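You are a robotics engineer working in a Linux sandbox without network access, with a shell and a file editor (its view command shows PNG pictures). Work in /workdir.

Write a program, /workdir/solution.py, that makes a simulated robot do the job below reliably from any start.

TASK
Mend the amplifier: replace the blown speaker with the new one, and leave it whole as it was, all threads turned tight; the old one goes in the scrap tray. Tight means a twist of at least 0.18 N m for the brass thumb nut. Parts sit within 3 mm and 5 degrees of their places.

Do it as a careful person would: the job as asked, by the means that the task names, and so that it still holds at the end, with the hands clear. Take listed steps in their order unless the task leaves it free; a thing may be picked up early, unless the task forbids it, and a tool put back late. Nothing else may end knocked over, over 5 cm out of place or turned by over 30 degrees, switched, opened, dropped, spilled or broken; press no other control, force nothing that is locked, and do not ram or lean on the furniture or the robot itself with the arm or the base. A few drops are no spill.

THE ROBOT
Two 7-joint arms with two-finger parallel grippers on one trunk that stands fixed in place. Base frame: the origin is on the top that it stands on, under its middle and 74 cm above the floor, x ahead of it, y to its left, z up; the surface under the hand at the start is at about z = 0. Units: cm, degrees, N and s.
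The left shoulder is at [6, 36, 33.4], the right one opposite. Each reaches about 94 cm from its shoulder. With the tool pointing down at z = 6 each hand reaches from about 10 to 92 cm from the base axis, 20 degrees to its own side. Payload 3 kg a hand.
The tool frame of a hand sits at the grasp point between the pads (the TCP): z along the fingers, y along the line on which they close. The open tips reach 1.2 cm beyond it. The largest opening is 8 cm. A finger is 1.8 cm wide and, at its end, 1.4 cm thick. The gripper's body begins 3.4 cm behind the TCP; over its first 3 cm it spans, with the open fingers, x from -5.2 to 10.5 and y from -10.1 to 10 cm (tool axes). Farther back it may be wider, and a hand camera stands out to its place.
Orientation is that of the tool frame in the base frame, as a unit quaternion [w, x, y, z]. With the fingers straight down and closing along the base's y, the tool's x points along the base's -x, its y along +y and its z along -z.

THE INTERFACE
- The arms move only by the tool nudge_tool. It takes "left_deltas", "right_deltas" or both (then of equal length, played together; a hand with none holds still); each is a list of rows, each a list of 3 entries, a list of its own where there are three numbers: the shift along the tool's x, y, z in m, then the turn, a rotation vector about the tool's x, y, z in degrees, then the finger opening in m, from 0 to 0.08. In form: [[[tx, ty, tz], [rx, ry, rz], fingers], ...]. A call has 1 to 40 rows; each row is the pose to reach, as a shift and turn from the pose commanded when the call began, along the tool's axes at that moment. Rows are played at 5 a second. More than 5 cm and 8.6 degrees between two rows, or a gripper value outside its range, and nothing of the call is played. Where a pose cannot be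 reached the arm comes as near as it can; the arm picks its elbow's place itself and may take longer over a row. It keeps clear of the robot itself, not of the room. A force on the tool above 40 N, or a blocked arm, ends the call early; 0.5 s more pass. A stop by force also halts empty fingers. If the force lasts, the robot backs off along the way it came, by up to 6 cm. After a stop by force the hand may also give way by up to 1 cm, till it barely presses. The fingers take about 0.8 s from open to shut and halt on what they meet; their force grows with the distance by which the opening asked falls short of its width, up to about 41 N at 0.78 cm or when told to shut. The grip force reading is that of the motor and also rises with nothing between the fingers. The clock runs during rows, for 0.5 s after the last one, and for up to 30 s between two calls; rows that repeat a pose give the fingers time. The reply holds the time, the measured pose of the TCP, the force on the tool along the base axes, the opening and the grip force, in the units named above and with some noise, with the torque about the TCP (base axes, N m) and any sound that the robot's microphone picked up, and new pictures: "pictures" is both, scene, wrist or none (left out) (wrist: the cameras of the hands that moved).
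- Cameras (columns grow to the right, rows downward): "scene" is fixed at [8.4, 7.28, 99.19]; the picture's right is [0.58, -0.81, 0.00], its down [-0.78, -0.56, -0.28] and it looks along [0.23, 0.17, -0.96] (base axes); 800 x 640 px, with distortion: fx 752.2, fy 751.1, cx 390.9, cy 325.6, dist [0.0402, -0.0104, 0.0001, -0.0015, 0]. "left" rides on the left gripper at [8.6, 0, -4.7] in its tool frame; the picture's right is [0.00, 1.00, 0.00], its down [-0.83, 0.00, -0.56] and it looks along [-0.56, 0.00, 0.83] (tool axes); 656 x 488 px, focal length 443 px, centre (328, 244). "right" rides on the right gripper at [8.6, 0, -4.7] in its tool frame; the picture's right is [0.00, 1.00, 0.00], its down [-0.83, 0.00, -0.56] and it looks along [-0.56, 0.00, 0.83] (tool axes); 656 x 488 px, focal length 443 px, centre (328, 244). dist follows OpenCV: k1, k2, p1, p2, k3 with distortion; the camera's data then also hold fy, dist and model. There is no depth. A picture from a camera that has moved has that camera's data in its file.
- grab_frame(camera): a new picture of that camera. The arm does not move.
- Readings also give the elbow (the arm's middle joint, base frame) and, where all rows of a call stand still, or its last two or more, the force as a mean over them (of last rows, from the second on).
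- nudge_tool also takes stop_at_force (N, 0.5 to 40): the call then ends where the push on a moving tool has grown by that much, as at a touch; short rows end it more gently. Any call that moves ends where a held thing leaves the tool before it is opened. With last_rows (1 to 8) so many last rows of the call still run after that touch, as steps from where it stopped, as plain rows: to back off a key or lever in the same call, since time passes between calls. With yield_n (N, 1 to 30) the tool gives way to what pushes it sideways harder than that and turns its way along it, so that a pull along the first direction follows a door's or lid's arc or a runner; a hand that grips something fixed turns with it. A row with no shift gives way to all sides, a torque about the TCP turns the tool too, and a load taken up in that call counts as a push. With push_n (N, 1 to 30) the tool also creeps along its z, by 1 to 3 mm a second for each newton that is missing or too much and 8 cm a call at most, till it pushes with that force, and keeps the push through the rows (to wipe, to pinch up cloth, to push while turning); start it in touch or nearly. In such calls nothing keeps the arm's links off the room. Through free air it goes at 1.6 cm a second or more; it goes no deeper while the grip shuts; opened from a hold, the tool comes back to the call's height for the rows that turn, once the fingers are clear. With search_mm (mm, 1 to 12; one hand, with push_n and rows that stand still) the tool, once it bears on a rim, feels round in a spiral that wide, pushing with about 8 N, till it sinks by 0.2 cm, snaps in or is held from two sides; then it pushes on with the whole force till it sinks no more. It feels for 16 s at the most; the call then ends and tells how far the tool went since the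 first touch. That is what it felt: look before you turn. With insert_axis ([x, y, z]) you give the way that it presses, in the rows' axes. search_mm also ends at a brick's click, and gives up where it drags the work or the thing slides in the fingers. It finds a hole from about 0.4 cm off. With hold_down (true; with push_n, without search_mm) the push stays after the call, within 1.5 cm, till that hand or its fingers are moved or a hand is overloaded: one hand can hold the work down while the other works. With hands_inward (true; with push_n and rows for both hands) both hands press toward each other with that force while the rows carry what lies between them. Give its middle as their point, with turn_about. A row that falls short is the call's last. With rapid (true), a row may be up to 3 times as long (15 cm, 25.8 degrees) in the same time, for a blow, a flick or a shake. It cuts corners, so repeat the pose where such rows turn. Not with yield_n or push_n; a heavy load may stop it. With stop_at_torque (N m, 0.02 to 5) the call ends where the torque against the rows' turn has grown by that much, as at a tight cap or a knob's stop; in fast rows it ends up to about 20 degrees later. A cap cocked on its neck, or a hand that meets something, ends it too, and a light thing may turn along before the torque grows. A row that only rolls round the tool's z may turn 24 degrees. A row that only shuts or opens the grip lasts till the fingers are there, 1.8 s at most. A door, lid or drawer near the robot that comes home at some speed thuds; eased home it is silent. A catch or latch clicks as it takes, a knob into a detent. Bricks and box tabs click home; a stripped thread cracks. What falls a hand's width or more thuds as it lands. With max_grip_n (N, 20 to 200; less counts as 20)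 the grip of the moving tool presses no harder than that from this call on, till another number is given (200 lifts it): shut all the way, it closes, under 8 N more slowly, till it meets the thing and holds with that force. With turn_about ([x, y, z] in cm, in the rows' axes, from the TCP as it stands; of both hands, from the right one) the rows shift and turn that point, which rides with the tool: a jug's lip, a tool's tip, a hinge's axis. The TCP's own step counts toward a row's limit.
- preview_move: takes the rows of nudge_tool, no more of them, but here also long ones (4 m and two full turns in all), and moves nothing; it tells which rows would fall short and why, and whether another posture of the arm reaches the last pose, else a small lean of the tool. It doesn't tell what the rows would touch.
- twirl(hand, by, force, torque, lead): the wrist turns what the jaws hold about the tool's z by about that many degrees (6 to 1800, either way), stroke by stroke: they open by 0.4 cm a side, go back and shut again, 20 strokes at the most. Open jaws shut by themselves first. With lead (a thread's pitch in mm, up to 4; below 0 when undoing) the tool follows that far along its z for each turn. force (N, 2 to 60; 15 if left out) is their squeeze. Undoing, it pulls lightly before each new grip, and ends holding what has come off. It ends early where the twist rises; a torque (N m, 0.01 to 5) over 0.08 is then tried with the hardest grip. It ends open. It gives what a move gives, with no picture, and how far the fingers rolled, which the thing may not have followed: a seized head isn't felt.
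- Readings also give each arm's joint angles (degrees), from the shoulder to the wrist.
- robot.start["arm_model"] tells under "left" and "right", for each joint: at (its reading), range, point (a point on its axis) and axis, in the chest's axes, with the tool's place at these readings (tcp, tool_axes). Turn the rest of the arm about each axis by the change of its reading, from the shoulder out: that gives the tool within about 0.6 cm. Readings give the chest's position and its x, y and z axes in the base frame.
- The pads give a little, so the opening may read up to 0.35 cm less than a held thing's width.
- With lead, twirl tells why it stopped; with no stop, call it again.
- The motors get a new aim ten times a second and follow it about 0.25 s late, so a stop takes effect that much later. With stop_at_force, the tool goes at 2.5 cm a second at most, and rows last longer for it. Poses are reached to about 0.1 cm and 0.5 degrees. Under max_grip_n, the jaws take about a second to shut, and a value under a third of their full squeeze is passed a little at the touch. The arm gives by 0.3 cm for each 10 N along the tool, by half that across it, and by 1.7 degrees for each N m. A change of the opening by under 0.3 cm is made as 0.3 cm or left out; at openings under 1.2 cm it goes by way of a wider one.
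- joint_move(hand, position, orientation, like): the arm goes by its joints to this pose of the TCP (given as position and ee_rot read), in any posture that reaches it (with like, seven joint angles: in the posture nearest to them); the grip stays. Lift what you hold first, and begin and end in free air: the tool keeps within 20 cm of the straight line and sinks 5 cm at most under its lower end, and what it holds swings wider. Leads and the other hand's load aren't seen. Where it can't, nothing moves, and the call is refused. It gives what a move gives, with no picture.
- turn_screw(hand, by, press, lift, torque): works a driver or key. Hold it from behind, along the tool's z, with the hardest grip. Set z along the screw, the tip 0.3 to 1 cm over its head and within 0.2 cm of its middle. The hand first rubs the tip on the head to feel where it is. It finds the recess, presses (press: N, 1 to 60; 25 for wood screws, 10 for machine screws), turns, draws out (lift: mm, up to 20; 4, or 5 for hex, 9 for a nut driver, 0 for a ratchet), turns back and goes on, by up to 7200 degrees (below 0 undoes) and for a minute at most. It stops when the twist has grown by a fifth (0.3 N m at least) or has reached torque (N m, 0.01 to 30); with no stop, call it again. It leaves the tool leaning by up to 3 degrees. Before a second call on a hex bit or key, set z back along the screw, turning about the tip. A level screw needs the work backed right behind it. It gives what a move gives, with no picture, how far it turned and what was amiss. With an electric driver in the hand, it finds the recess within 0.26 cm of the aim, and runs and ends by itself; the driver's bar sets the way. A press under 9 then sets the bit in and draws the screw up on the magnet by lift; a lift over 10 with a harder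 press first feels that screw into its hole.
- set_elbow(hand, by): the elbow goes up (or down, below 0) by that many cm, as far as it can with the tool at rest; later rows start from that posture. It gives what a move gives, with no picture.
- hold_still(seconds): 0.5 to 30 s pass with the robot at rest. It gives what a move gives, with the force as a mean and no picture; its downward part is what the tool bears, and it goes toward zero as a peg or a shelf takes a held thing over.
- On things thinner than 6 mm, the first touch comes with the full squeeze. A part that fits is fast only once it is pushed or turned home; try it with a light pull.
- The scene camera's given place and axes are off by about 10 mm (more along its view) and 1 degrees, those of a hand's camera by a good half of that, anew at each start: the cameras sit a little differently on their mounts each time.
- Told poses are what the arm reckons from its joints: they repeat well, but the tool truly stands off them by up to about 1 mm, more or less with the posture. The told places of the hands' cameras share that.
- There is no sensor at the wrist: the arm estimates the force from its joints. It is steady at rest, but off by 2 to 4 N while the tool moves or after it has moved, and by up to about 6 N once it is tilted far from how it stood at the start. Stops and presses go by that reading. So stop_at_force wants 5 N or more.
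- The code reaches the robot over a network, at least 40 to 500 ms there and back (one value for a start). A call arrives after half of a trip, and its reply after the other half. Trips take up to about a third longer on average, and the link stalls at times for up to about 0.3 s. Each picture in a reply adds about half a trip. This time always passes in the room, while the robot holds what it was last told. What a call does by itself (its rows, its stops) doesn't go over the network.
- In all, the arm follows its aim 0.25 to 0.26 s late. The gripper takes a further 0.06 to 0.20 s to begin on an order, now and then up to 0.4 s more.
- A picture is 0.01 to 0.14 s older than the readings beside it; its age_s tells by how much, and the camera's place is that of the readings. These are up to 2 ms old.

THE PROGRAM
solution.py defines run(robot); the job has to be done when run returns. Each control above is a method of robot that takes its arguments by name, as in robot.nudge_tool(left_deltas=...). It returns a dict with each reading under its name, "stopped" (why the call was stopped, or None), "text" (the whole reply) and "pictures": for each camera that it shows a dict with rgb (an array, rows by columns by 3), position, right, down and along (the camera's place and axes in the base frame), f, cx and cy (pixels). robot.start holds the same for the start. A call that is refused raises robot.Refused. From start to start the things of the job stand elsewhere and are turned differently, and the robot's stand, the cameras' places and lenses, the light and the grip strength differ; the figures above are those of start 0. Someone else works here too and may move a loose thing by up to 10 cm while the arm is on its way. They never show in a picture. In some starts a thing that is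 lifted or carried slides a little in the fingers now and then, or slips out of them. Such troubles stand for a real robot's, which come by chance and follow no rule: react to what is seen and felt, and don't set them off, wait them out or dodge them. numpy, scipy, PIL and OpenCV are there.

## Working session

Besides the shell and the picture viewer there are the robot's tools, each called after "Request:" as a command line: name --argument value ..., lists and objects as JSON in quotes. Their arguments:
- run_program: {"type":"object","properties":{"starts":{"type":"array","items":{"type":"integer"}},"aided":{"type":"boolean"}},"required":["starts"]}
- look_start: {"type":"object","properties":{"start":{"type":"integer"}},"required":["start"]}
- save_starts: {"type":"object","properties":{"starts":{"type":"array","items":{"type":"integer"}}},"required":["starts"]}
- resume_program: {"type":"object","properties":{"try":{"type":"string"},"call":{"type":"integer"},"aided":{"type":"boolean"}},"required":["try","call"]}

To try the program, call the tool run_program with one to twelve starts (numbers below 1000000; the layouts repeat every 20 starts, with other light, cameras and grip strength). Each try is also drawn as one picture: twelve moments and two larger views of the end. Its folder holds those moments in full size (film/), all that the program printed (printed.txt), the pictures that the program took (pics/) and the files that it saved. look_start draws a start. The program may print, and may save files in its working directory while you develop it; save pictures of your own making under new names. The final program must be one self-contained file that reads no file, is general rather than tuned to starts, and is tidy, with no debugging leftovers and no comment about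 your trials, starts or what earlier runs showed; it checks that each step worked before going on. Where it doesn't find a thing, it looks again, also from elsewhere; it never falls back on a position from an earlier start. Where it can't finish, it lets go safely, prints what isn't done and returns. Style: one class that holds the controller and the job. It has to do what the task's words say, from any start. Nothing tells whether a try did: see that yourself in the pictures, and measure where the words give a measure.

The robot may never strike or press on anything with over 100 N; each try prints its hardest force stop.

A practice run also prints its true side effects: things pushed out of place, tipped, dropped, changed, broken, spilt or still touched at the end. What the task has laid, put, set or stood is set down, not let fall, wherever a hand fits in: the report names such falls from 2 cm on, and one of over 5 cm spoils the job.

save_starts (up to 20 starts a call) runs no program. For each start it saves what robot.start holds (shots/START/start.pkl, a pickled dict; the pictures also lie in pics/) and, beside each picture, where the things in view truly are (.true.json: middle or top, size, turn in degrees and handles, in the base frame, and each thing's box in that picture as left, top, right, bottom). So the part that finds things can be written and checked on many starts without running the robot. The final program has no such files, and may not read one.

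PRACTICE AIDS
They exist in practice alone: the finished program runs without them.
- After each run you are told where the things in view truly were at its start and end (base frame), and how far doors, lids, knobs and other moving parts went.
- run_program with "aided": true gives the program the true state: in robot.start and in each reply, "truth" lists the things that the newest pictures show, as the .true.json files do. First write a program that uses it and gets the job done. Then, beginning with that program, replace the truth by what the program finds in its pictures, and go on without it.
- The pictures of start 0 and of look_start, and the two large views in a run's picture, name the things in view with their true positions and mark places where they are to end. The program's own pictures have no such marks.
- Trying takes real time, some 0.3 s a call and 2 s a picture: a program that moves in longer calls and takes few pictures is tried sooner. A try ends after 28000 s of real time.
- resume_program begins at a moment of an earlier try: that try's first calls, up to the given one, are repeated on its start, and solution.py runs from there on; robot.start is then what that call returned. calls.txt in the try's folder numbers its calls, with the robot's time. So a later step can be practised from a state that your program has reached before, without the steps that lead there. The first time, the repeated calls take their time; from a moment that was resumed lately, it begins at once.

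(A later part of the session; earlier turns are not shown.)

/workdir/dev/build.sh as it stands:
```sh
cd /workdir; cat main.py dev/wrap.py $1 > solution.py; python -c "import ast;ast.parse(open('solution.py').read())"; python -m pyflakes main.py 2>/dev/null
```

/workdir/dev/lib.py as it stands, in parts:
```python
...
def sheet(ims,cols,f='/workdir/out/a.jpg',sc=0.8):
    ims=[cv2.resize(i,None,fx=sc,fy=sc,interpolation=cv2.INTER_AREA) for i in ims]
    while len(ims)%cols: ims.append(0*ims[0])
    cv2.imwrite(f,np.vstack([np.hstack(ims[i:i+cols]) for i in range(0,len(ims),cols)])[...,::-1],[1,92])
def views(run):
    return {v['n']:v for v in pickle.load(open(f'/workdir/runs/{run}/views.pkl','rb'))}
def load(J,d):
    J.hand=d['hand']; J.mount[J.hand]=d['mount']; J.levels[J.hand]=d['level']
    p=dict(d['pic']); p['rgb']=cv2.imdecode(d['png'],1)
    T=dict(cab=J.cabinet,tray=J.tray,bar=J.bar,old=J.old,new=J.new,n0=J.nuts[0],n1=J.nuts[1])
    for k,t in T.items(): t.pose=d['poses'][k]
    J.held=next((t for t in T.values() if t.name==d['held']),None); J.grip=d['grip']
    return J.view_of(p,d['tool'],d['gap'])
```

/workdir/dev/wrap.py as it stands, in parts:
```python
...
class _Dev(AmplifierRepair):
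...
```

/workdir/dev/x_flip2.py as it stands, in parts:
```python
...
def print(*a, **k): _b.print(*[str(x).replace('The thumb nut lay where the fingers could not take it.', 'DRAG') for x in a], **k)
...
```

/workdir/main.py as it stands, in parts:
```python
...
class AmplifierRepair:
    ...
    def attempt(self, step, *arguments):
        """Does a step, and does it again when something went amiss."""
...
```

Request:
run_program --starts '[100,101,102,103,104,105,106,107,108,109]' --aided false

```text
start 100: the program ran to its end; ended at 1260 s after 590 calls; force stops 1, the hardest at 40 N; side effects: none; picture: runs/040_start100/film.png
truly, at the start (base frame, cm): new speaker middle [39.3, 47.1, 3.4], turned -1.0 degrees; clamp bar middle [30.0, 19.0, 7.6], turned -90.0 degrees; brass thumb nut middle [30.0, 25.8, 8.6], turned -90.0 degrees; brass thumb nut middle [30.0, 12.2, 8.6], turned -90.0 degrees; blown speaker middle [30.4, 19.0, 4.6], turned -90.0 degrees; scrap tray top [37.0, -3.2, 1.3], turned -90.0 degrees; speaker change leaflet middle [59.5, 20.1, 13.3], turned -91.0 degrees; scrap tray middle [37.0, -3.2, 2.0], turned -90.0 degrees; drum pad set volume knob middle [81.1, -7.0, 8.4], turned to 0.0 degrees (shut 0.0, open 270.0); practice amplifier cabinet middle [32.7, 19.0, 4.9], turned -90.0 degrees; amplifier work board middle [32.0, 19.0, 0.5], turned -90.0 degrees; blue pedal lead middle [31.4, 65.3, 0.4]
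truly, at the end (base frame, cm): new speaker middle [30.2, 18.8, 4.6], turned -90.0 degrees; clamp bar middle [29.7, 18.9, 7.6], turned -90.0 degrees; brass thumb nut middle [29.7, 25.6, 8.6], turned -172.0 degrees; brass thumb nut middle [29.7, 12.0, 8.6], turned 52.0 degrees; blown speaker middle [37.6, -3.2, 3.8], turned -90.0 degrees; scrap tray top [37.0, -3.2, 1.3], turned -90.0 degrees; yellow pedal lead middle [31.4, -27.3, 0.4]; blue pedal lead middle [31.4, 65.3, 0.4]; red pedal lead middle [31.4, 73.7, 0.4]; blue patch plug middle [20.5, 63.2, 0.7], turned -90.0 degrees; scrap tray middle [37.0, -3.2, 2.0], turned -90.0 degrees; blue patch plug middle [20.5, 67.4, 0.7], turned -90.0 degrees
truly, parts that move: drum pad set volume knob turns from 0 (shut) to 270 (open) degrees: 0 at the start, 0 to 0 on the way, 0 at the end
The thumb nut slipped out of the fingers.
The thumb nut lay where the fingers could not take it.
The thread did not take the nut that way up.
The nut has slid in the fingers.
The amplifier is mended.

start 101: the program ran to its end; ended at 910 s after 447 calls; force stops 0; side effects: none; picture: runs/040_start101/film.png
truly, at the start (base frame, cm): new speaker middle [26.7, 39.3, 3.4], turned 155.0 degrees; clamp bar middle [30.0, 19.0, 7.6], turned -90.0 degrees; brass thumb nut middle [30.0, 25.8, 8.6], turned -90.0 degrees; brass thumb nut middle [30.0, 12.2, 8.6], turned -90.0 degrees; blown speaker middle [30.4, 19.0, 4.6], turned -90.0 degrees; scrap tray top [37.0, -3.2, 1.3], turned -90.0 degrees; speaker change leaflet middle [60.9, 12.7, 13.3], turned -88.0 degrees; blue pedal lead middle [31.4, 65.3, 0.4]; scrap tray middle [37.0, -3.2, 2.0], turned -90.0 degrees; practice amplifier cabinet middle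 [32.6, 19.0, 4.9], turned -90.0 degrees; blue patch plug middle [20.5, 63.2, 0.7], turned -90.0 degrees; red pedal lead middle [31.4, 73.7, 0.4]; amplifier work board middle [32.0, 19.0, 0.5], turned -90.0 degrees
truly, at the end (base frame, cm): new speaker middle [30.4, 18.9, 4.6], turned -89.0 degrees; clamp bar middle [30.0, 18.9, 7.6], turned -90.0 degrees; brass thumb nut middle [29.8, 25.7, 8.6], turned -102.0 degrees; brass thumb nut middle [29.9, 12.1, 8.6], turned -98.0 degrees; blown speaker middle [37.8, -3.2, 3.8], turned -90.0 degrees; scrap tray top [37.0, -3.2, 1.3], turned -90.0 degrees; yellow pedal lead middle [31.4, -27.3, 0.4]; blue pedal lead middle [31.4, 65.3, 0.4]; green pedal lead middle [31.4, -35.7, 0.4]; yellow patch plug middle [20.5, -25.2, 0.7], turned -90.0 degrees; blue patch plug middle [20.5, 63.2, 0.7], turned -90.0 degrees; scrap tray middle [37.0, -3.2, 2.0], turned -90.0 degrees
The amplifier is mended.

start 102: the program ran to its end; ended at 85 s after 30 calls; force stops 0; side effects: none; picture: runs/040_start102/film.png
truly, at the start (base frame, cm): new speaker middle [33.7, 50.0, 3.4], turned -79.0 degrees; clamp bar middle [30.0, 19.0, 7.6], turned -90.0 degrees; brass thumb nut middle [30.0, 25.8, 8.6], turned -90.0 degrees; brass thumb nut middle [30.0, 12.2, 8.6], turned -90.0 degrees; blown speaker middle [30.4, 19.0, 4.6], turned -90.0 degrees; scrap tray top [37.0, -3.2, 1.3], turned -90.0 degrees; speaker change leaflet middle [60.4, 19.4, 13.3], turned -90.0 degrees; practice amplifier cabinet middle [32.7, 19.0, 4.9], turned -90.0 degrees; amplifier work board middle [32.0, 19.0, 0.5], turned -90.0 degrees; scrap tray middle [37.0, -3.2, 2.0], turned -90.0 degrees; blue pedal lead middle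 [31.4, 65.3, 0.4]; blue patch plug middle [20.5, 63.2, 0.7], turned -90.0 degrees; blue patch plug middle [20.5, 67.4, 0.7], turned -90.0 degrees; red pedal lead middle [31.4, 73.7, 0.4]; red patch plug middle [20.5, 71.6, 0.7], turned -90.0 degrees
truly, at the end (base frame, cm): new speaker middle [33.7, 50.0, 3.4], turned -79.0 degrees; clamp bar middle [30.0, 19.0, 7.6], turned -90.0 degrees; brass thumb nut middle [30.0, 25.8, 8.6], turned -90.0 degrees; brass thumb nut middle [30.0, 12.2, 8.6], turned -90.0 degrees; blown speaker middle [30.4, 19.0, 4.6], turned -90.0 degrees; scrap tray top [37.0, -3.2, 1.3], turned -90.0 degrees; yellow pedal lead middle [31.4, -27.3, 0.4]; green pedal lead middle [31.4, -35.7, 0.4]; yellow patch plug middle [20.5, -25.2, 0.7], turned -90.0 degrees; scrap tray middle [37.0, -3.2, 2.0], turned -90.0 degrees; yellow patch plug middle [20.5, -29.4, 0.7], turned -90.0 degrees; blue pedal lead middle [31.4, 65.3, 0.4]; green patch plug middle [20.5, -33.6, 0.7], turned -90.0 degrees; green patch plug middle [20.5, -37.8, 0.7], turned -90.0 degrees; speaker change leaflet middle [60.4, 19.4, 13.3], turned -90.0 degrees; blue patch plug middle [20.5, 63.2, 0.7], turned -90.0 degrees
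Stopped: there is no room on the board for the clamp bar. Not done: find room for the parts; take off the first nut; take off the second nut; take off the clamp bar; put the blown speaker in the tray; fit the new speaker; fit the clamp bar; fit the second nut; fit the first nut; tighten the first nut; tighten the second nut; check the first nut; check the second nut; look over the work.

start 103: the program ran to its end; ended at 389 s after 202 calls; force stops 0; side effects: none; picture: runs/040_start103/film.png
truly, at the start (base frame, cm): new speaker middle [39.3, 43.8, 3.4], turned -96.0 degrees; clamp bar middle [30.0, 19.0, 7.6], turned -90.0 degrees; brass thumb nut middle [30.0, 25.8, 8.6], turned -90.0 degrees; brass thumb nut middle [30.0, 12.2, 8.6], turned -90.0 degrees; blown speaker middle [30.4, 19.0, 4.6], turned -90.0 degrees; scrap tray top [37.0, -3.2, 1.3], turned -90.0 degrees; speaker change leaflet middle [60.9, 18.6, 13.3], turned -89.0 degrees; scrap tray middle [37.0, -3.2, 2.0], turned -90.0 degrees; drum pad set volume knob middle [81.1, -7.0, 8.4], turned to 0.0 degrees (shut 0.0, open 270.0); practice amplifier cabinet middle [32.7, 19.0, 4.9], turned -90.0 degrees; blue pedal lead middle [31.4, 65.3, 0.4]; amplifier work board middle [32.0, 19.0, 0.5], turned -90.0 degrees; drum pad set power switch middle [80.6, -22.0, 9.0], turned to -0.0 degrees (shut 0.0, open 36.0); red pedal lead middle [31.4, 73.7, 0.4]
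truly, at the end (base frame, cm): new speaker middle [39.3, 43.8, 3.4], turned -96.0 degrees; clamp bar middle [30.0, 18.9, 7.6], turned -90.0 degrees; brass thumb nut middle [30.0, 25.7, 8.6], turned -90.0 degrees; brass thumb nut middle [30.0, 12.1, 9.2], turned -78.0 degrees; blown speaker middle [30.4, 18.9, 4.6], turned -90.0 degrees; scrap tray top [37.0, -3.2, 1.3], turned -90.0 degrees; yellow pedal lead middle [31.4, -27.3, 0.4]; blue pedal lead middle [31.4, 65.3, 0.4]; red pedal lead middle [31.4, 73.7, 0.4]; green pedal lead middle [31.4, -35.7, 0.4]; scrap tray middle [37.0, -3.2, 2.0], turned -90.0 degrees
truly, parts that move: drum pad set volume knob turns from 0 (shut) to 270 (open) degrees: 0 at the start, 0 to 0 on the way, 0 at the end; drum pad set power switch turns from 0 (shut) to 36 (open) degrees: -0 at the start, -0 to -0 on the way, -0 at the end
The thumb nut slipped out of the fingers.
The thumb nut lay where the fingers could not take it.
The thumb nut lay where the fingers could not take it.
The thumb nut lay where the fingers could not take it.
The thumb nut lay where the fingers could not take it.
The thumb nut lay where the fingers could not take it.
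The thumb nut lay where the fingers could not take it.
The thumb nut lay where the fingers could not take it.
The thumb nut lay where the fingers could not take it.
The thumb nut lay where the fingers could not take it.
The thumb nut lay where the fingers could not take it.
The thumb nut lay where the fingers could not take it.
The thumb nut lay where the fingers could not take it.
The thumb nut lay where the fingers could not take it.
The thumb nut lay where the fingers could not take it.
The thumb nut lay where the fingers could not take it.
The thumb nut lay where the fingers could not take it.
The thumb nut lay where the fingers could not take it.
The thumb nut lay where the fingers could not take it.
The thumb nut lay where the fingers could not take it.
Stopped: a step failed again and again. Not done: take off the first nut; take off the second nut; take off the clamp bar; put the blown speaker in the tray; fit the new speaker; fit the clamp bar; fit the second nut; fit the first nut; tighten the first nut; tighten the second nut; check the first nut; check the second nut; look over the work.

start 104: the program ran to its end; ended at 800 s after 413 calls; force stops 0; side effects: none; picture: runs/040_start104/film.png
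truly, at the start (base frame, cm): new speaker middle [28.9, 44.7, 3.4], turned -159.0 degrees; clamp bar middle [30.0, 19.0, 7.6], turned -90.0 degrees; brass thumb nut middle [30.0, 25.8, 8.6], turned -90.0 degrees; brass thumb nut middle [30.0, 12.2, 8.6], turned -90.0 degrees; blown speaker middle [30.4, 19.0, 4.6], turned -90.0 degrees; scrap tray top [37.0, -3.2, 1.3], turned -90.0 degrees; speaker change leaflet middle [60.3, 6.8, 13.3], turned -90.0 degrees; practice amplifier cabinet middle [32.7, 19.0, 4.9], turned -90.0 degrees; scrap tray middle [37.0, -3.2, 2.0], turned -90.0 degrees; blue pedal lead middle [31.4, 65.3, 0.4]; amplifier work board middle [32.0, 19.0, 0.5], turned -90.0 degrees; red pedal lead middle [31.4, 73.7, 0.4]
truly, at the end (base frame, cm): new speaker middle [30.3, 19.0, 4.6], turned -91.0 degrees; clamp bar middle [29.8, 19.0, 7.6], turned -90.0 degrees; brass thumb nut middle [29.9, 25.8, 8.6], turned -135.0 degrees; brass thumb nut middle [29.8, 12.2, 8.6], turned -102.0 degrees; blown speaker middle [37.7, -3.3, 3.8], turned -90.0 degrees; scrap tray top [37.0, -3.2, 1.3], turned -90.0 degrees; yellow pedal lead middle [31.4, -27.3, 0.4]; green pedal lead middle [31.4, -35.7, 0.4]; scrap tray middle [37.0, -3.2, 2.0], turned -90.0 degrees; yellow patch plug middle [20.5, -25.2, 0.7], turned -90.0 degrees; yellow patch plug middle [20.5, -29.4, 0.7], turned -90.0 degrees; green patch plug middle [20.5, -33.6, 0.7], turned -90.0 degrees; green patch plug middle [20.5, -37.8, 0.7], turned -90.0 degrees
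The fingers missed the new speaker.
The amplifier is mended.

start 105: the program ran to its end; ended at 392 s after 160 calls; force stops 0; side effects: none; picture: runs/040_start105/film.png
truly, at the start (base frame, cm): new speaker middle [28.2, 42.5, 3.4], turned 151.0 degrees; clamp bar middle [30.0, 19.0, 7.6], turned -90.0 degrees; brass thumb nut middle [30.0, 25.8, 8.6], turned -90.0 degrees; brass thumb nut middle [30.0, 12.2, 8.6], turned -90.0 degrees; blown speaker middle [30.4, 19.0, 4.6], turned -90.0 degrees; scrap tray top [37.0, -3.2, 1.3], turned -90.0 degrees; speaker change leaflet middle [60.2, 22.3, 13.3], turned -88.0 degrees; practice amplifier cabinet middle [32.7, 19.0, 4.9], turned -90.0 degrees; blue patch plug middle [20.5, 63.2, 0.7], turned -90.0 degrees; blue pedal lead middle [31.4, 65.3, 0.4]; drum pad set volume knob middle [81.1, -7.0, 8.4], turned to 0.0 degrees (shut 0.0, open 270.0); amplifier work board middle [32.0, 19.0, 0.5], turned -90.0 degrees; blue patch plug middle [20.5, 67.4, 0.7], turned -90.0 degrees; scrap tray middle [37.0, -3.2, 2.0], turned -90.0 degrees; red patch plug middle [20.5, 71.6, 0.7], turned -90.0 degrees; red pedal lead middle [31.4, 73.7, 0.4]
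truly, at the end (base frame, cm): new speaker middle [28.2, 42.5, 3.4], turned 151.0 degrees; clamp bar middle [26.1, 15.3, 6.0], turned -77.0 degrees; brass thumb nut middle [23.9, -7.9, 1.5], turned 88.0 degrees; brass thumb nut middle [25.9, -4.0, 1.5], turned -168.0 degrees; blown speaker middle [30.3, 19.0, 4.6], turned -90.0 degrees; scrap tray top [37.0, -3.2, 1.3], turned -90.0 degrees; red pedal lead middle [31.4, 73.7, 0.4]; yellow pedal lead middle [31.4, -27.3, 0.4]; blue pedal lead middle [31.4, 65.3, 0.4]; green pedal lead middle [31.4, -35.7, 0.4]; scrap tray middle [37.0, -3.2, 2.0], turned -90.0 degrees
truly, parts that move: drum pad set volume knob turns from 0 (shut) to 270 (open) degrees: 0 at the start, 0 to 0 on the way, 0 at the end
The clamp bar slipped out of the fingers.
Stopped: the clamp bar was not found. Not done: take off the clamp bar; put the blown speaker in the tray; fit the new speaker; fit the clamp bar; fit the second nut; fit the first nut; tighten the first nut; tighten the second nut; check the first nut; check the second nut; look over the work.

start 106: the program ran to its end; ended at 952 s after 404 calls; force stops 0; side effects: none; picture: runs/040_start106/film.png
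truly, at the start (base frame, cm): new speaker middle [30.8, 42.3, 3.4], turned 146.0 degrees; clamp bar middle [30.0, 19.0, 7.6], turned -90.0 degrees; brass thumb nut middle [30.0, 25.8, 8.6], turned -90.0 degrees; brass thumb nut middle [30.0, 12.2, 8.6], turned -90.0 degrees; blown speaker middle [30.4, 19.0, 4.6], turned -90.0 degrees; scrap tray top [37.0, -3.2, 1.3], turned -90.0 degrees; speaker change leaflet middle [59.3, 18.5, 13.3], turned -89.0 degrees; scrap tray middle [37.0, -3.2, 2.0], turned -90.0 degrees; drum pad set volume knob middle [81.1, -7.0, 8.4], turned to 0.0 degrees (shut 0.0, open 270.0); blue pedal lead middle [31.4, 65.3, 0.4]; practice amplifier cabinet middle [32.7, 19.0, 4.9], turned -90.0 degrees; drum pad set power switch middle [80.6, -22.0, 9.0], turned to -0.0 degrees (shut 0.0, open 36.0)
truly, at the end (base frame, cm): new speaker middle [30.3, 19.0, 4.6], turned -90.0 degrees; clamp bar middle [29.8, 19.0, 7.6], turned -90.0 degrees; brass thumb nut middle [29.9, 25.9, 8.6], turned 158.0 degrees; brass thumb nut middle [29.8, 12.3, 8.6], turned -5.0 degrees; blown speaker middle [37.5, -3.2, 3.8], turned -99.0 degrees; scrap tray top [37.0, -3.1, 1.3], turned -90.0 degrees; yellow pedal lead middle [31.4, -27.3, 0.4]; blue pedal lead middle [31.4, 65.3, 0.4]; green pedal lead middle [31.4, -35.7, 0.4]; yellow patch plug middle [20.5, -25.2, 0.7], turned -90.0 degrees; scrap tray middle [37.0, -3.1, 2.0], turned -90.0 degrees; yellow patch plug middle [20.5, -29.4, 0.7], turned -90.0 degrees; green patch plug middle [20.5, -33.6, 0.7], turned -90.0 degrees
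truly, parts that move: drum pad set volume knob turns from 0 (shut) to 270 (open) degrees: 0 at the start, 0 to 0 on the way, 0 at the end; drum pad set power switch turns from 0 (shut) to 36 (open) degrees: -0 at the start, -0 to -0 on the way, -0 at the end
The amplifier is mended.

start 107: the program ran to its end; ended at 917 s after 419 calls; force stops 0; side effects: none; picture: runs/040_start107/film.png
truly, at the start (base frame, cm): new speaker middle [36.3, 45.4, 3.4], turned 180.0 degrees; clamp bar middle [30.0, 19.0, 7.6], turned -90.0 degrees; brass thumb nut middle [30.0, 25.8, 8.6], turned -90.0 degrees; brass thumb nut middle [30.0, 12.2, 8.6], turned -90.0 degrees; blown speaker middle [30.4, 19.0, 4.6], turned -90.0 degrees; scrap tray top [37.0, -3.2, 1.3], turned -90.0 degrees; speaker change leaflet middle [60.5, 20.7, 13.3], turned -93.0 degrees; drum pad set volume knob middle [81.1, -7.0, 8.4], turned to 0.0 degrees (shut 0.0, open 270.0); scrap tray middle [37.0, -3.2, 2.0], turned -90.0 degrees; drum pad set power switch middle [80.6, -22.0, 9.0], turned to -0.0 degrees (shut 0.0, open 36.0); practice amplifier cabinet middle [32.6, 19.0, 4.9], turned -90.0 degrees; blue pedal lead middle [31.4, 65.3, 0.4]; amplifier work board middle [32.0, 19.0, 0.5], turned -90.0 degrees; drum pad set middle [93.0, -3.0, 4.8], turned -90.0 degrees; snare pad middle [95.0, 12.0, 8.5], slid to -0.0 (shut 0.0, open 0.3); tom pad middle [98.5, -4.5, 8.5], slid to -0.0 (shut 0.0, open 0.3)
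truly, at the end (base frame, cm): new speaker middle [30.4, 18.9, 4.6], turned -89.0 degrees; clamp bar middle [30.0, 18.8, 7.6], turned -90.0 degrees; brass thumb nut middle [29.9, 25.6, 8.6], turned -155.0 degrees; brass thumb nut middle [30.0, 12.0, 8.6], turned -94.0 degrees; blown speaker middle [37.2, -2.8, 3.8], turned -31.0 degrees; scrap tray top [37.0, -3.2, 1.3], turned -90.0 degrees; yellow pedal lead middle [31.4, -27.3, 0.4]; blue pedal lead middle [31.4, 65.3, 0.4]; green pedal lead middle [31.4, -35.7, 0.4]; red pedal lead middle [31.4, 73.7, 0.4]; blue patch plug middle [20.5, 63.2, 0.7], turned -90.0 degrees; yellow patch plug middle [20.5, -25.2, 0.7], turned -90.0 degrees; scrap tray middle [37.0, -3.2, 2.0], turned -90.0 degrees; blue patch plug middle [20.5, 67.4, 0.7], turned -90.0 degrees; yellow patch plug middle [20.5, -29.4, 0.7], turned -90.0 degrees; green patch plug middle [20.5, -33.6, 0.7], turned -90.0 degrees
truly, parts that move: drum pad set volume knob turns from 0 (shut) to 270 (open) degrees: 0 at the start, 0 to 0 on the way, 0 at the end; drum pad set power switch turns from 0 (shut) to 36 (open) degrees: -0 at the start, -0 to -0 on the way, -0 at the end; snare pad slides from 0 (shut) to 3 (open) mm: -0 at the start, -0 to -0 on the way, -0 at the end; tom pad slides from 0 (shut) to 3 (open) mm: -0 at the start, -0 to -0 on the way, -0 at the end
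The blown speaker slipped out of the fingers.
The amplifier is mended.

start 108: the program ran to its end; ended at 754 s after 386 calls; force stops 0; side effects: none; picture: runs/040_start108/film.png
truly, at the start (base frame, cm): new speaker middle [41.7, 40.9, 3.4], turned -175.0 degrees; clamp bar middle [30.0, 19.0, 7.6], turned -90.0 degrees; brass thumb nut middle [30.0, 25.8, 8.6], turned -90.0 degrees; brass thumb nut middle [30.0, 12.2, 8.6], turned -90.0 degrees; blown speaker middle [30.4, 19.0, 4.6], turned -90.0 degrees; scrap tray top [37.0, -3.2, 1.3], turned -90.0 degrees; speaker change leaflet middle [60.2, 20.4, 13.3], turned -90.0 degrees; scrap tray middle [37.0, -3.2, 2.0], turned -90.0 degrees; practice amplifier cabinet middle [32.6, 19.0, 4.9], turned -90.0 degrees; blue pedal lead middle [31.4, 65.3, 0.4]; amplifier work board middle [32.0, 19.0, 0.5], turned -90.0 degrees; blue patch plug middle [20.5, 63.2, 0.7], turned -90.0 degrees; blue patch plug middle [20.5, 67.4, 0.7], turned -90.0 degrees
truly, at the end (base frame, cm): new speaker middle [30.4, 18.8, 4.6], turned -89.0 degrees; clamp bar middle [30.0, 18.8, 7.6], turned -90.0 degrees; brass thumb nut middle [29.9, 25.6, 8.6], turned -119.0 degrees; brass thumb nut middle [30.0, 12.0, 8.6], turned 8.0 degrees; blown speaker middle [37.7, -3.2, 3.8], turned -89.0 degrees; scrap tray top [37.0, -3.2, 1.3], turned -90.0 degrees; yellow pedal lead middle [31.4, -27.3, 0.4]; blue pedal lead middle [31.4, 65.3, 0.4]; green pedal lead middle [31.4, -35.7, 0.4]; red pedal lead middle [31.4, 73.7, 0.4]; yellow patch plug middle [20.5, -25.2, 0.7], turned -90.0 degrees; blue patch plug middle [20.5, 63.2, 0.7], turned -90.0 degrees; scrap tray middle [37.0, -3.2, 2.0], turned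 -90.0 degrees; yellow patch plug middle [20.5, -29.4, 0.7], turned -90.0 degrees; blue patch plug middle [20.5, 67.4, 0.7], turned -90.0 degrees
The amplifier is mended.

start 109: the program ran to its end; ended at 848 s after 378 calls; force stops 0; side effects: none; picture: runs/040_start109/film.png
truly, at the start (base frame, cm): new speaker middle [41.6, 47.3, 3.4], turned -98.0 degrees; clamp bar middle [30.0, 19.0, 7.6], turned -90.0 degrees; brass thumb nut middle [30.0, 25.8, 8.6], turned -90.0 degrees; brass thumb nut middle [30.0, 12.2, 8.6], turned -90.0 degrees; blown speaker middle [30.4, 19.0, 4.6], turned -90.0 degrees; scrap tray top [37.0, -3.2, 1.3], turned -90.0 degrees; speaker change leaflet middle [59.8, 20.3, 13.3], turned -89.0 degrees; blue pedal lead middle [31.4, 65.3, 0.4]; practice amplifier cabinet middle [32.7, 19.0, 4.9], turned -90.0 degrees; scrap tray middle [37.0, -3.2, 2.0], turned -90.0 degrees; blue patch plug middle [20.5, 63.2, 0.7], turned -90.0 degrees; amplifier work board middle [32.0, 19.0, 0.5], turned -90.0 degrees; blue patch plug middle [20.5, 67.4, 0.7], turned -90.0 degrees
truly, at the end (base frame, cm): new speaker middle [30.4, 18.7, 4.6], turned -90.0 degrees; clamp bar middle [29.9, 18.8, 7.6], turned -90.0 degrees; brass thumb nut middle [29.9, 25.6, 8.6], turned -78.0 degrees; brass thumb nut middle [29.9, 12.0, 8.6], turned -84.0 degrees; blown speaker middle [37.7, -3.1, 3.8], turned -90.0 degrees; scrap tray top [37.0, -3.2, 1.3], turned -90.0 degrees; blue pedal lead middle [31.4, 65.3, 0.4]; yellow pedal lead middle [31.4, -27.3, 0.4]; red pedal lead middle [31.4, 73.7, 0.4]; blue patch plug middle [20.5, 63.2, 0.7], turned -90.0 degrees; yellow patch plug middle [20.5, -25.2, 0.7], turned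 -90.0 degrees; scrap tray middle [37.0, -3.2, 2.0], turned -90.0 degrees; blue patch plug middle [20.5, 67.4, 0.7], turned -90.0 degrees; yellow patch plug middle [20.5, -29.4, 0.7], turned -90.0 degrees; green patch plug middle [20.5, -33.6, 0.7], turned -90.0 degrees
The amplifier is mended.
```

```bash
cd /workdir && ls runs/040_start102/pics runs/040_start105/pics | tr '\n' ' ' | cut -c1-1500; echo; cat runs/040_start102/pics/*right.json | tail -30 | tr -d '\n ' | cut -c1-500; head -c 600 runs/040_start103/calls.txt
```

```text
runs/040_start102/pics: 000_left.json 000_left.png 000_right.json 000_right.png 000_scene.json 000_scene.png 006_right.json 006_right.png 009_right.json 009_right.png 011_right.json 011_right.png 014_right.json 014_right.png 016_right.json 016_right.png 019_right.json 019_right.png 022_right.json 022_right.png 024_right.json 024_right.png 027_right.json 027_right.png 031_right.json 031_right.png 034_right.json 034_right.png  runs/040_start105/pics: 000_left.json 000_left.png 000_right.json 000_right.png 000_scene.json 000_scene.png 008_right.json 008_right.png 012_right.json 012_right.png 014_right.json 014_right.png 017_right.json 017_right.png 019_right.json 019_right.png 022_right.json 022_right.png 024_right.json 024_right.png 027_right.json 027_right.png 030_right.json 030_right.png 036_right.json 036_right.png 091_right.json 091_right.png 097_right.json 097_right.png 100_right.json 100_right.png 157_right.json 157_right.png 163_right.json 163_right.png 166_right.json 166_right.png 174_right.json 174_right.png 176_right.json 176_right.png 179_right.json 179_right.png 181_right.json 181_right.png 184_right.json 184_right.png 186_right.json 186_right.png 189_right.json 189_right.png 191_right.json 191_right.png 

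{"position":[43.8,7.22,36.65],"right":[0.0038,1.0,-0.0014],"down":[0.827,-0.0024,0.5622],"along":[0.5622,-0.0032,-0.827],"f":442.7,"cx":328.0,"cy":244.0,"age_s":0.025}{"position":[22.94,4.41,48.96],"right":[0.0029,1.0,-0.001],"down":[1.0,-0.0029,0.0037],"along":[0.0037,-0.001,-1.0],"f":442.7,"cx":328.0,"cy":244.0,"age_s":0.043}{"position":[26.35,6.77,50.18],"right":[-0.9046,0.4262,0.0011],"down":[0.4079,0.865,0.2922],"along":[0.1235,0.2648,-0.9563],"f":442.7,"cx":328.0,"cy":244.0,"age_s":0.047}{
1 0.8 s nudge_tool
2 2.7 s nudge_tool
3 3.9 s nudge_tool
4 6.9 s nudge_tool
5 7.8 s nudge_tool
6 26.1 s nudge_tool
7 26.9 s nudge_tool
8 29.3 s nudge_tool
9 30.1 s nudge_tool
10 32.9 s nudge_tool
11 33.7 s nudge_tool
12 37.1 s nudge_tool
13 38.0 s nudge_tool
14 41.6 s nudge_tool
15 42.4 s nudge_tool
16 45.4 s nudge_tool
17 46.2 s nudge_tool
18 48.0 s nudge_tool
19 48.9 s nudge_tool
20 56.4 s nudge_tool
21 57.3 s nudge_tool
22 69.1 s nudge_tool
23 72.7 s nudge_tool
24 77.9 s nudge_tool
25 78.7 s nudge_tool
26 82.1 s nudge_tool
27 84.2 s nudge_tool
28 85.0 s nudge_tool
29 89.0 s nudge_tool
30 90
```

View /workdir/runs/040_start105/film.png

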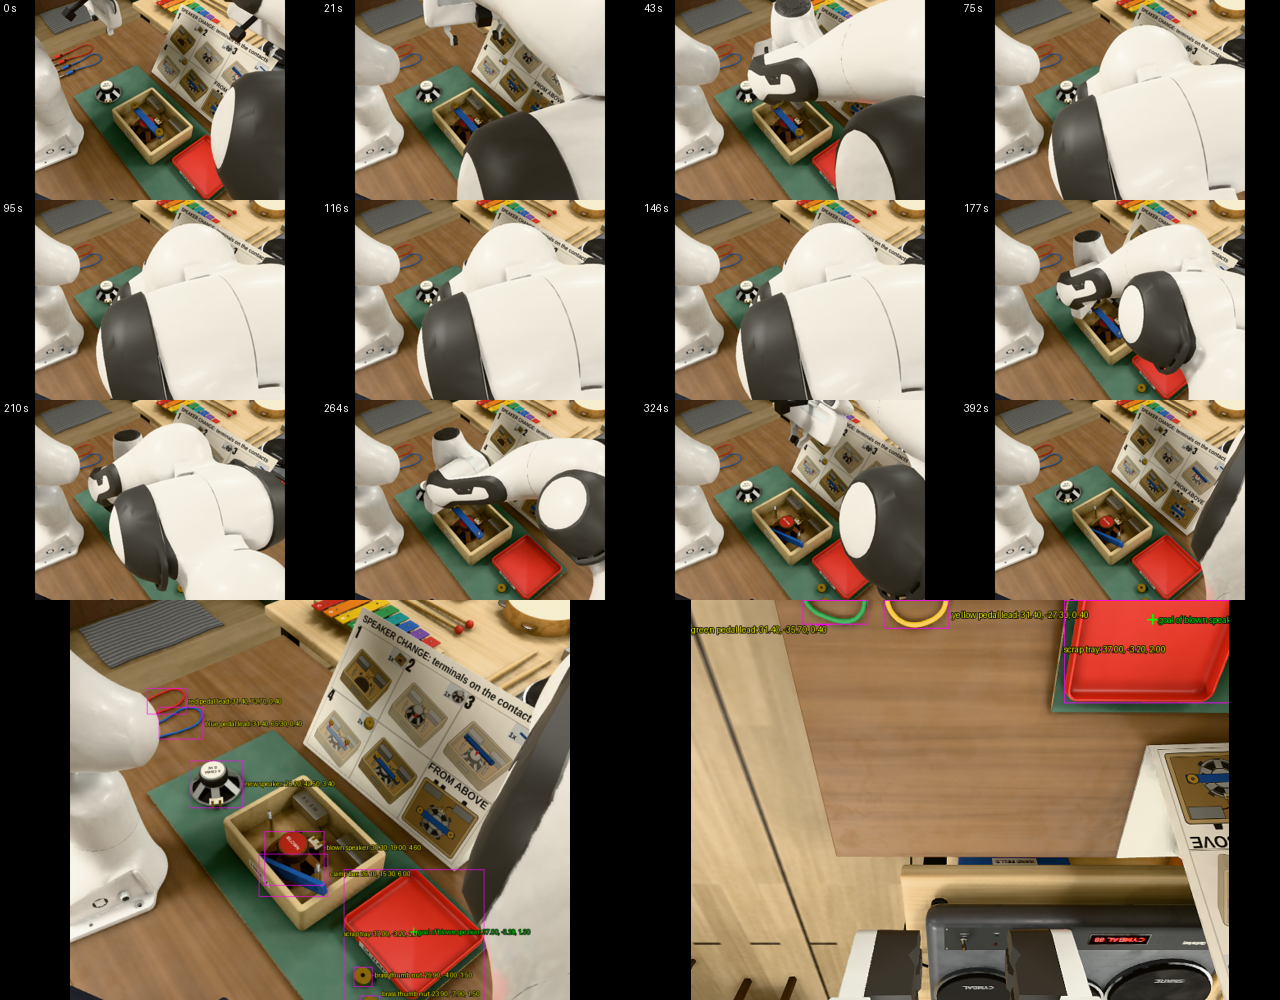

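```bash
cd /workdir && python - <<'E'
import cv2,numpy as np
L=['040_start105/pics/174','040_start105/pics/186','040_start102/pics/024','040_start102/pics/027']
ims=[cv2.imread('runs/%s_right.png'%n) for n in L]
cv2.imwrite('out/a.jpg',np.vstack([np.hstack(ims[:2]),np.hstack(ims[2:])]),[1,90])
E
```

```text
(no output)
```

View /workdir/out/a.jpg

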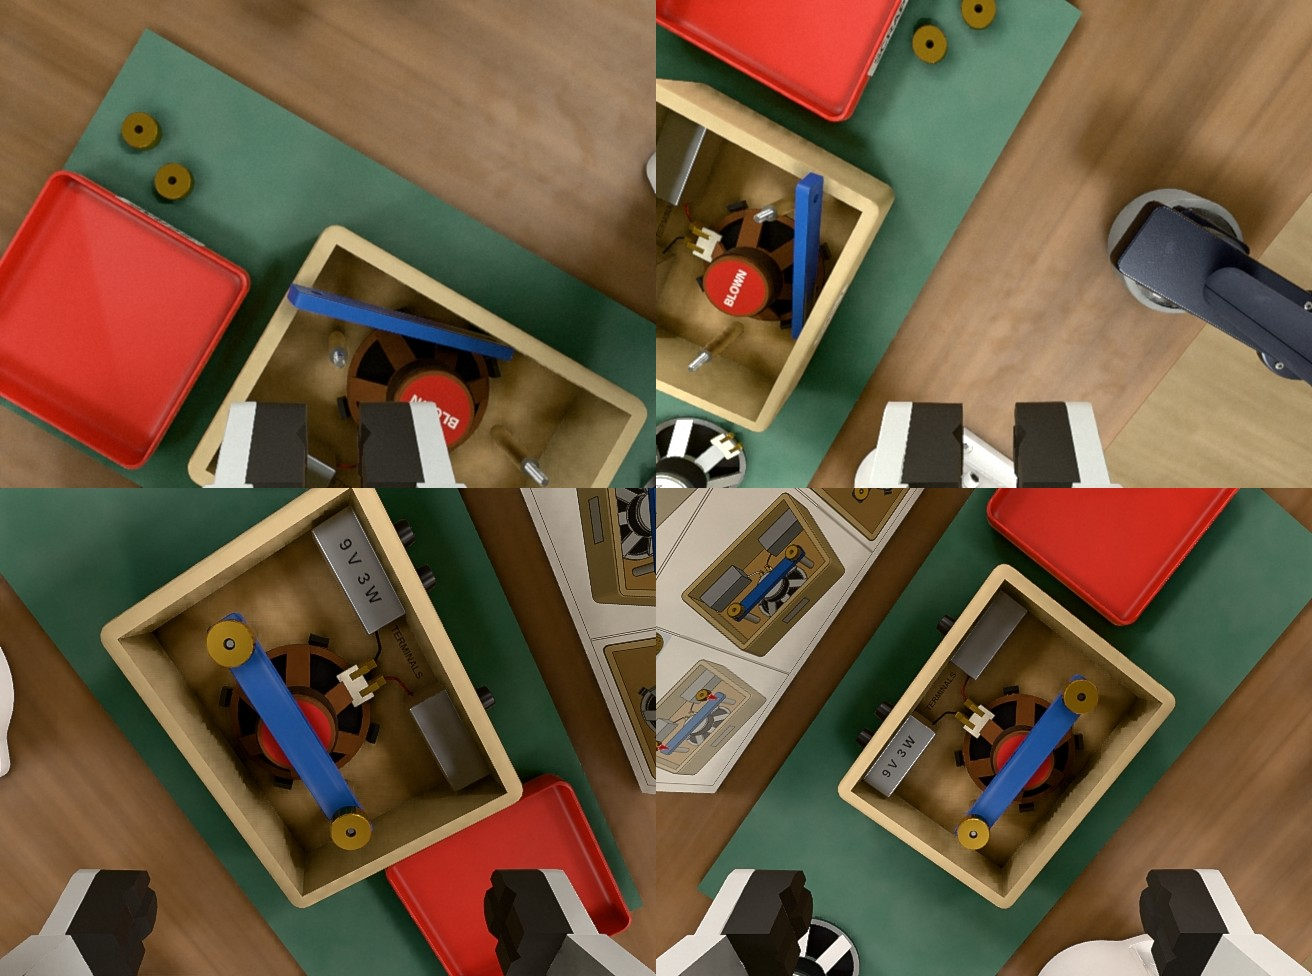

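```bash
cd /workdir && cat > dev/x_survey.py <<'E'

def _mend(s):
    try:
        s.attempt(s.survey); _pk.dump((s.board, s.front), open('board.pkl', 'wb')); s.attempt(s.plan_places)
        print([p.place[:2, 3] for p in (s.bar, *s.nuts)], s.front)
    except RuntimeError as e: print(e)
_Dev.mend = _mend
E
sh dev/build.sh dev/x_survey.py
```

```text
(no output)
```

Request:
run_program --starts '[102]' --aided true

```text
start 102: the program ran to its end; ended at 78 s after 27 calls; force stops 0; side effects: none; picture: runs/041_start102/film.png
truly, at the start (base frame, cm): new speaker middle [33.7, 50.0, 3.4], turned -79.0 degrees; clamp bar middle [30.0, 19.0, 7.6], turned -90.0 degrees; brass thumb nut middle [30.0, 25.8, 8.6], turned -90.0 degrees; brass thumb nut middle [30.0, 12.2, 8.6], turned -90.0 degrees; blown speaker middle [30.4, 19.0, 4.6], turned -90.0 degrees; scrap tray top [37.0, -3.2, 1.3], turned -90.0 degrees; speaker change leaflet middle [60.4, 19.4, 13.3], turned -90.0 degrees; practice amplifier cabinet middle [32.7, 19.0, 4.9], turned -90.0 degrees; amplifier work board middle [32.0, 19.0, 0.5], turned -90.0 degrees; scrap tray middle [37.0, -3.2, 2.0], turned -90.0 degrees; blue pedal lead middle [31.4, 65.3, 0.4]; blue patch plug middle [20.5, 63.2, 0.7], turned -90.0 degrees; blue patch plug middle [20.5, 67.4, 0.7], turned -90.0 degrees; red pedal lead middle [31.4, 73.7, 0.4]; red patch plug middle [20.5, 71.6, 0.7], turned -90.0 degrees
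truly, at the end (base frame, cm): new speaker middle [33.7, 50.0, 3.4], turned -79.0 degrees; clamp bar middle [30.0, 19.0, 7.6], turned -90.0 degrees; brass thumb nut middle [30.0, 25.8, 8.6], turned -90.0 degrees; brass thumb nut middle [30.0, 12.2, 8.6], turned -90.0 degrees; blown speaker middle [30.4, 19.0, 4.6], turned -90.0 degrees; scrap tray top [37.0, -3.2, 1.3], turned -90.0 degrees; yellow pedal lead middle [31.4, -27.3, 0.4]; green pedal lead middle [31.4, -35.7, 0.4]; yellow patch plug middle [20.5, -25.2, 0.7], turned -90.0 degrees; scrap tray middle [37.0, -3.2, 2.0], turned -90.0 degrees; yellow patch plug middle [20.5, -29.4, 0.7], turned -90.0 degrees; blue pedal lead middle [31.4, 65.3, 0.4]; green patch plug middle [20.5, -33.6, 0.7], turned -90.0 degrees; green patch plug middle [20.5, -37.8, 0.7], turned -90.0 degrees; speaker change leaflet middle [60.4, 19.4, 13.3], turned -90.0 degrees; practice amplifier cabinet middle [32.7, 19.0, 4.9], turned -90.0 degrees
27: there is no room on the board for the clamp bar
cpu 26
```

```bash
cd /workdir && grep "#" runs/041_start102/log.txt | grep -v truth | tail -8 | cut -c1-200; cd dev; cat t_map.py; python - <<'E'
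from lib import *
V=views('041_start102'); print(list(V)); b,f=pickle.load(open('/workdir/runs/041_start102/board.pkl','rb'))
ims=[cv2.imdecode(V[n]['png'],1) for n in list(V)[-2:]]
ims.append(cv2.resize(np.dstack([b.bare*255]*3).astype(np.uint8),(656,488),interpolation=0))
sheet(ims,3,sc=0.7)
E
```

```text
   # spot cabinet True [30.07 18.88  0.89][-0.2 -0.1  0. ] ['0.95/213']
   # mount [ 0.04  0.11 -0.88 -0.05  0.53 -0.24] [30.06 18.91  0.84][0. 0. 0.] [0.21, 0.15, 0.2, 0.11, 0.13, 0.1, 0.32]
   # spot scrap tray True [36.99 -3.39  0.9 ][ 0.   0.1 -0. ] ['0.97/32']
   # spot new speaker False [29.99 18.92  1.68][ 0.3  0.6 -0.1] ['0.65/147', '0.15/151', '0.25/153', '0.17/143', '0.34/146', '0.20/143', '0.18/154', '0.18/145', '0.66/147']
   # spot new speaker False [30.02 18.97  1.82][ 0.7  0.5 -0. ] ['0.65/137', '0.12/149', '0.19/98', '0.14/142', '0.13/102', '0.19/128', '0.14/146', '0.11/91', '0.67/136']
   # spot new speaker True [33.48 49.65  0.82][0.2 0.  8.4] ['0.70/143', '0.79/72', '0.15/151', '0.21/132', '0.56/68', '0.32/139', '0.27/107', '0.29/136', '0.69/143']
   # STEP plan_places 27
   # TROUBLE RuntimeError('there is no room on the board for the clamp bar')
import sys; sys.path.insert(0,'dev')
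from lib import *
for r,k in (('027_start3',213),('027_start7',280)):
    V=views(r); n=min((n for n in V if n>=k)); J=job(); v=load(J,V[n]); J.front=47; nut=J.nuts[0 if r.endswith('3') else 1]
    ob=J.obstacles(nut)
    print(r); 
    for x in np.arange(6.5,-5,-1.0):
        print('%4.1f'%x,' '.join('%3d'%min(J.strain(J.grasp(nut,J.cabinet.pose@J.frame(x,y,1.2),t,*g),ob,nut.open) for t in range(0,360,10) for g in nut.awkward_grips) for y in np.arange(9,-9.1,-1)))
[5, 7, 9, 11, 13, 15, 17, 19, 21, 23, 25]
```

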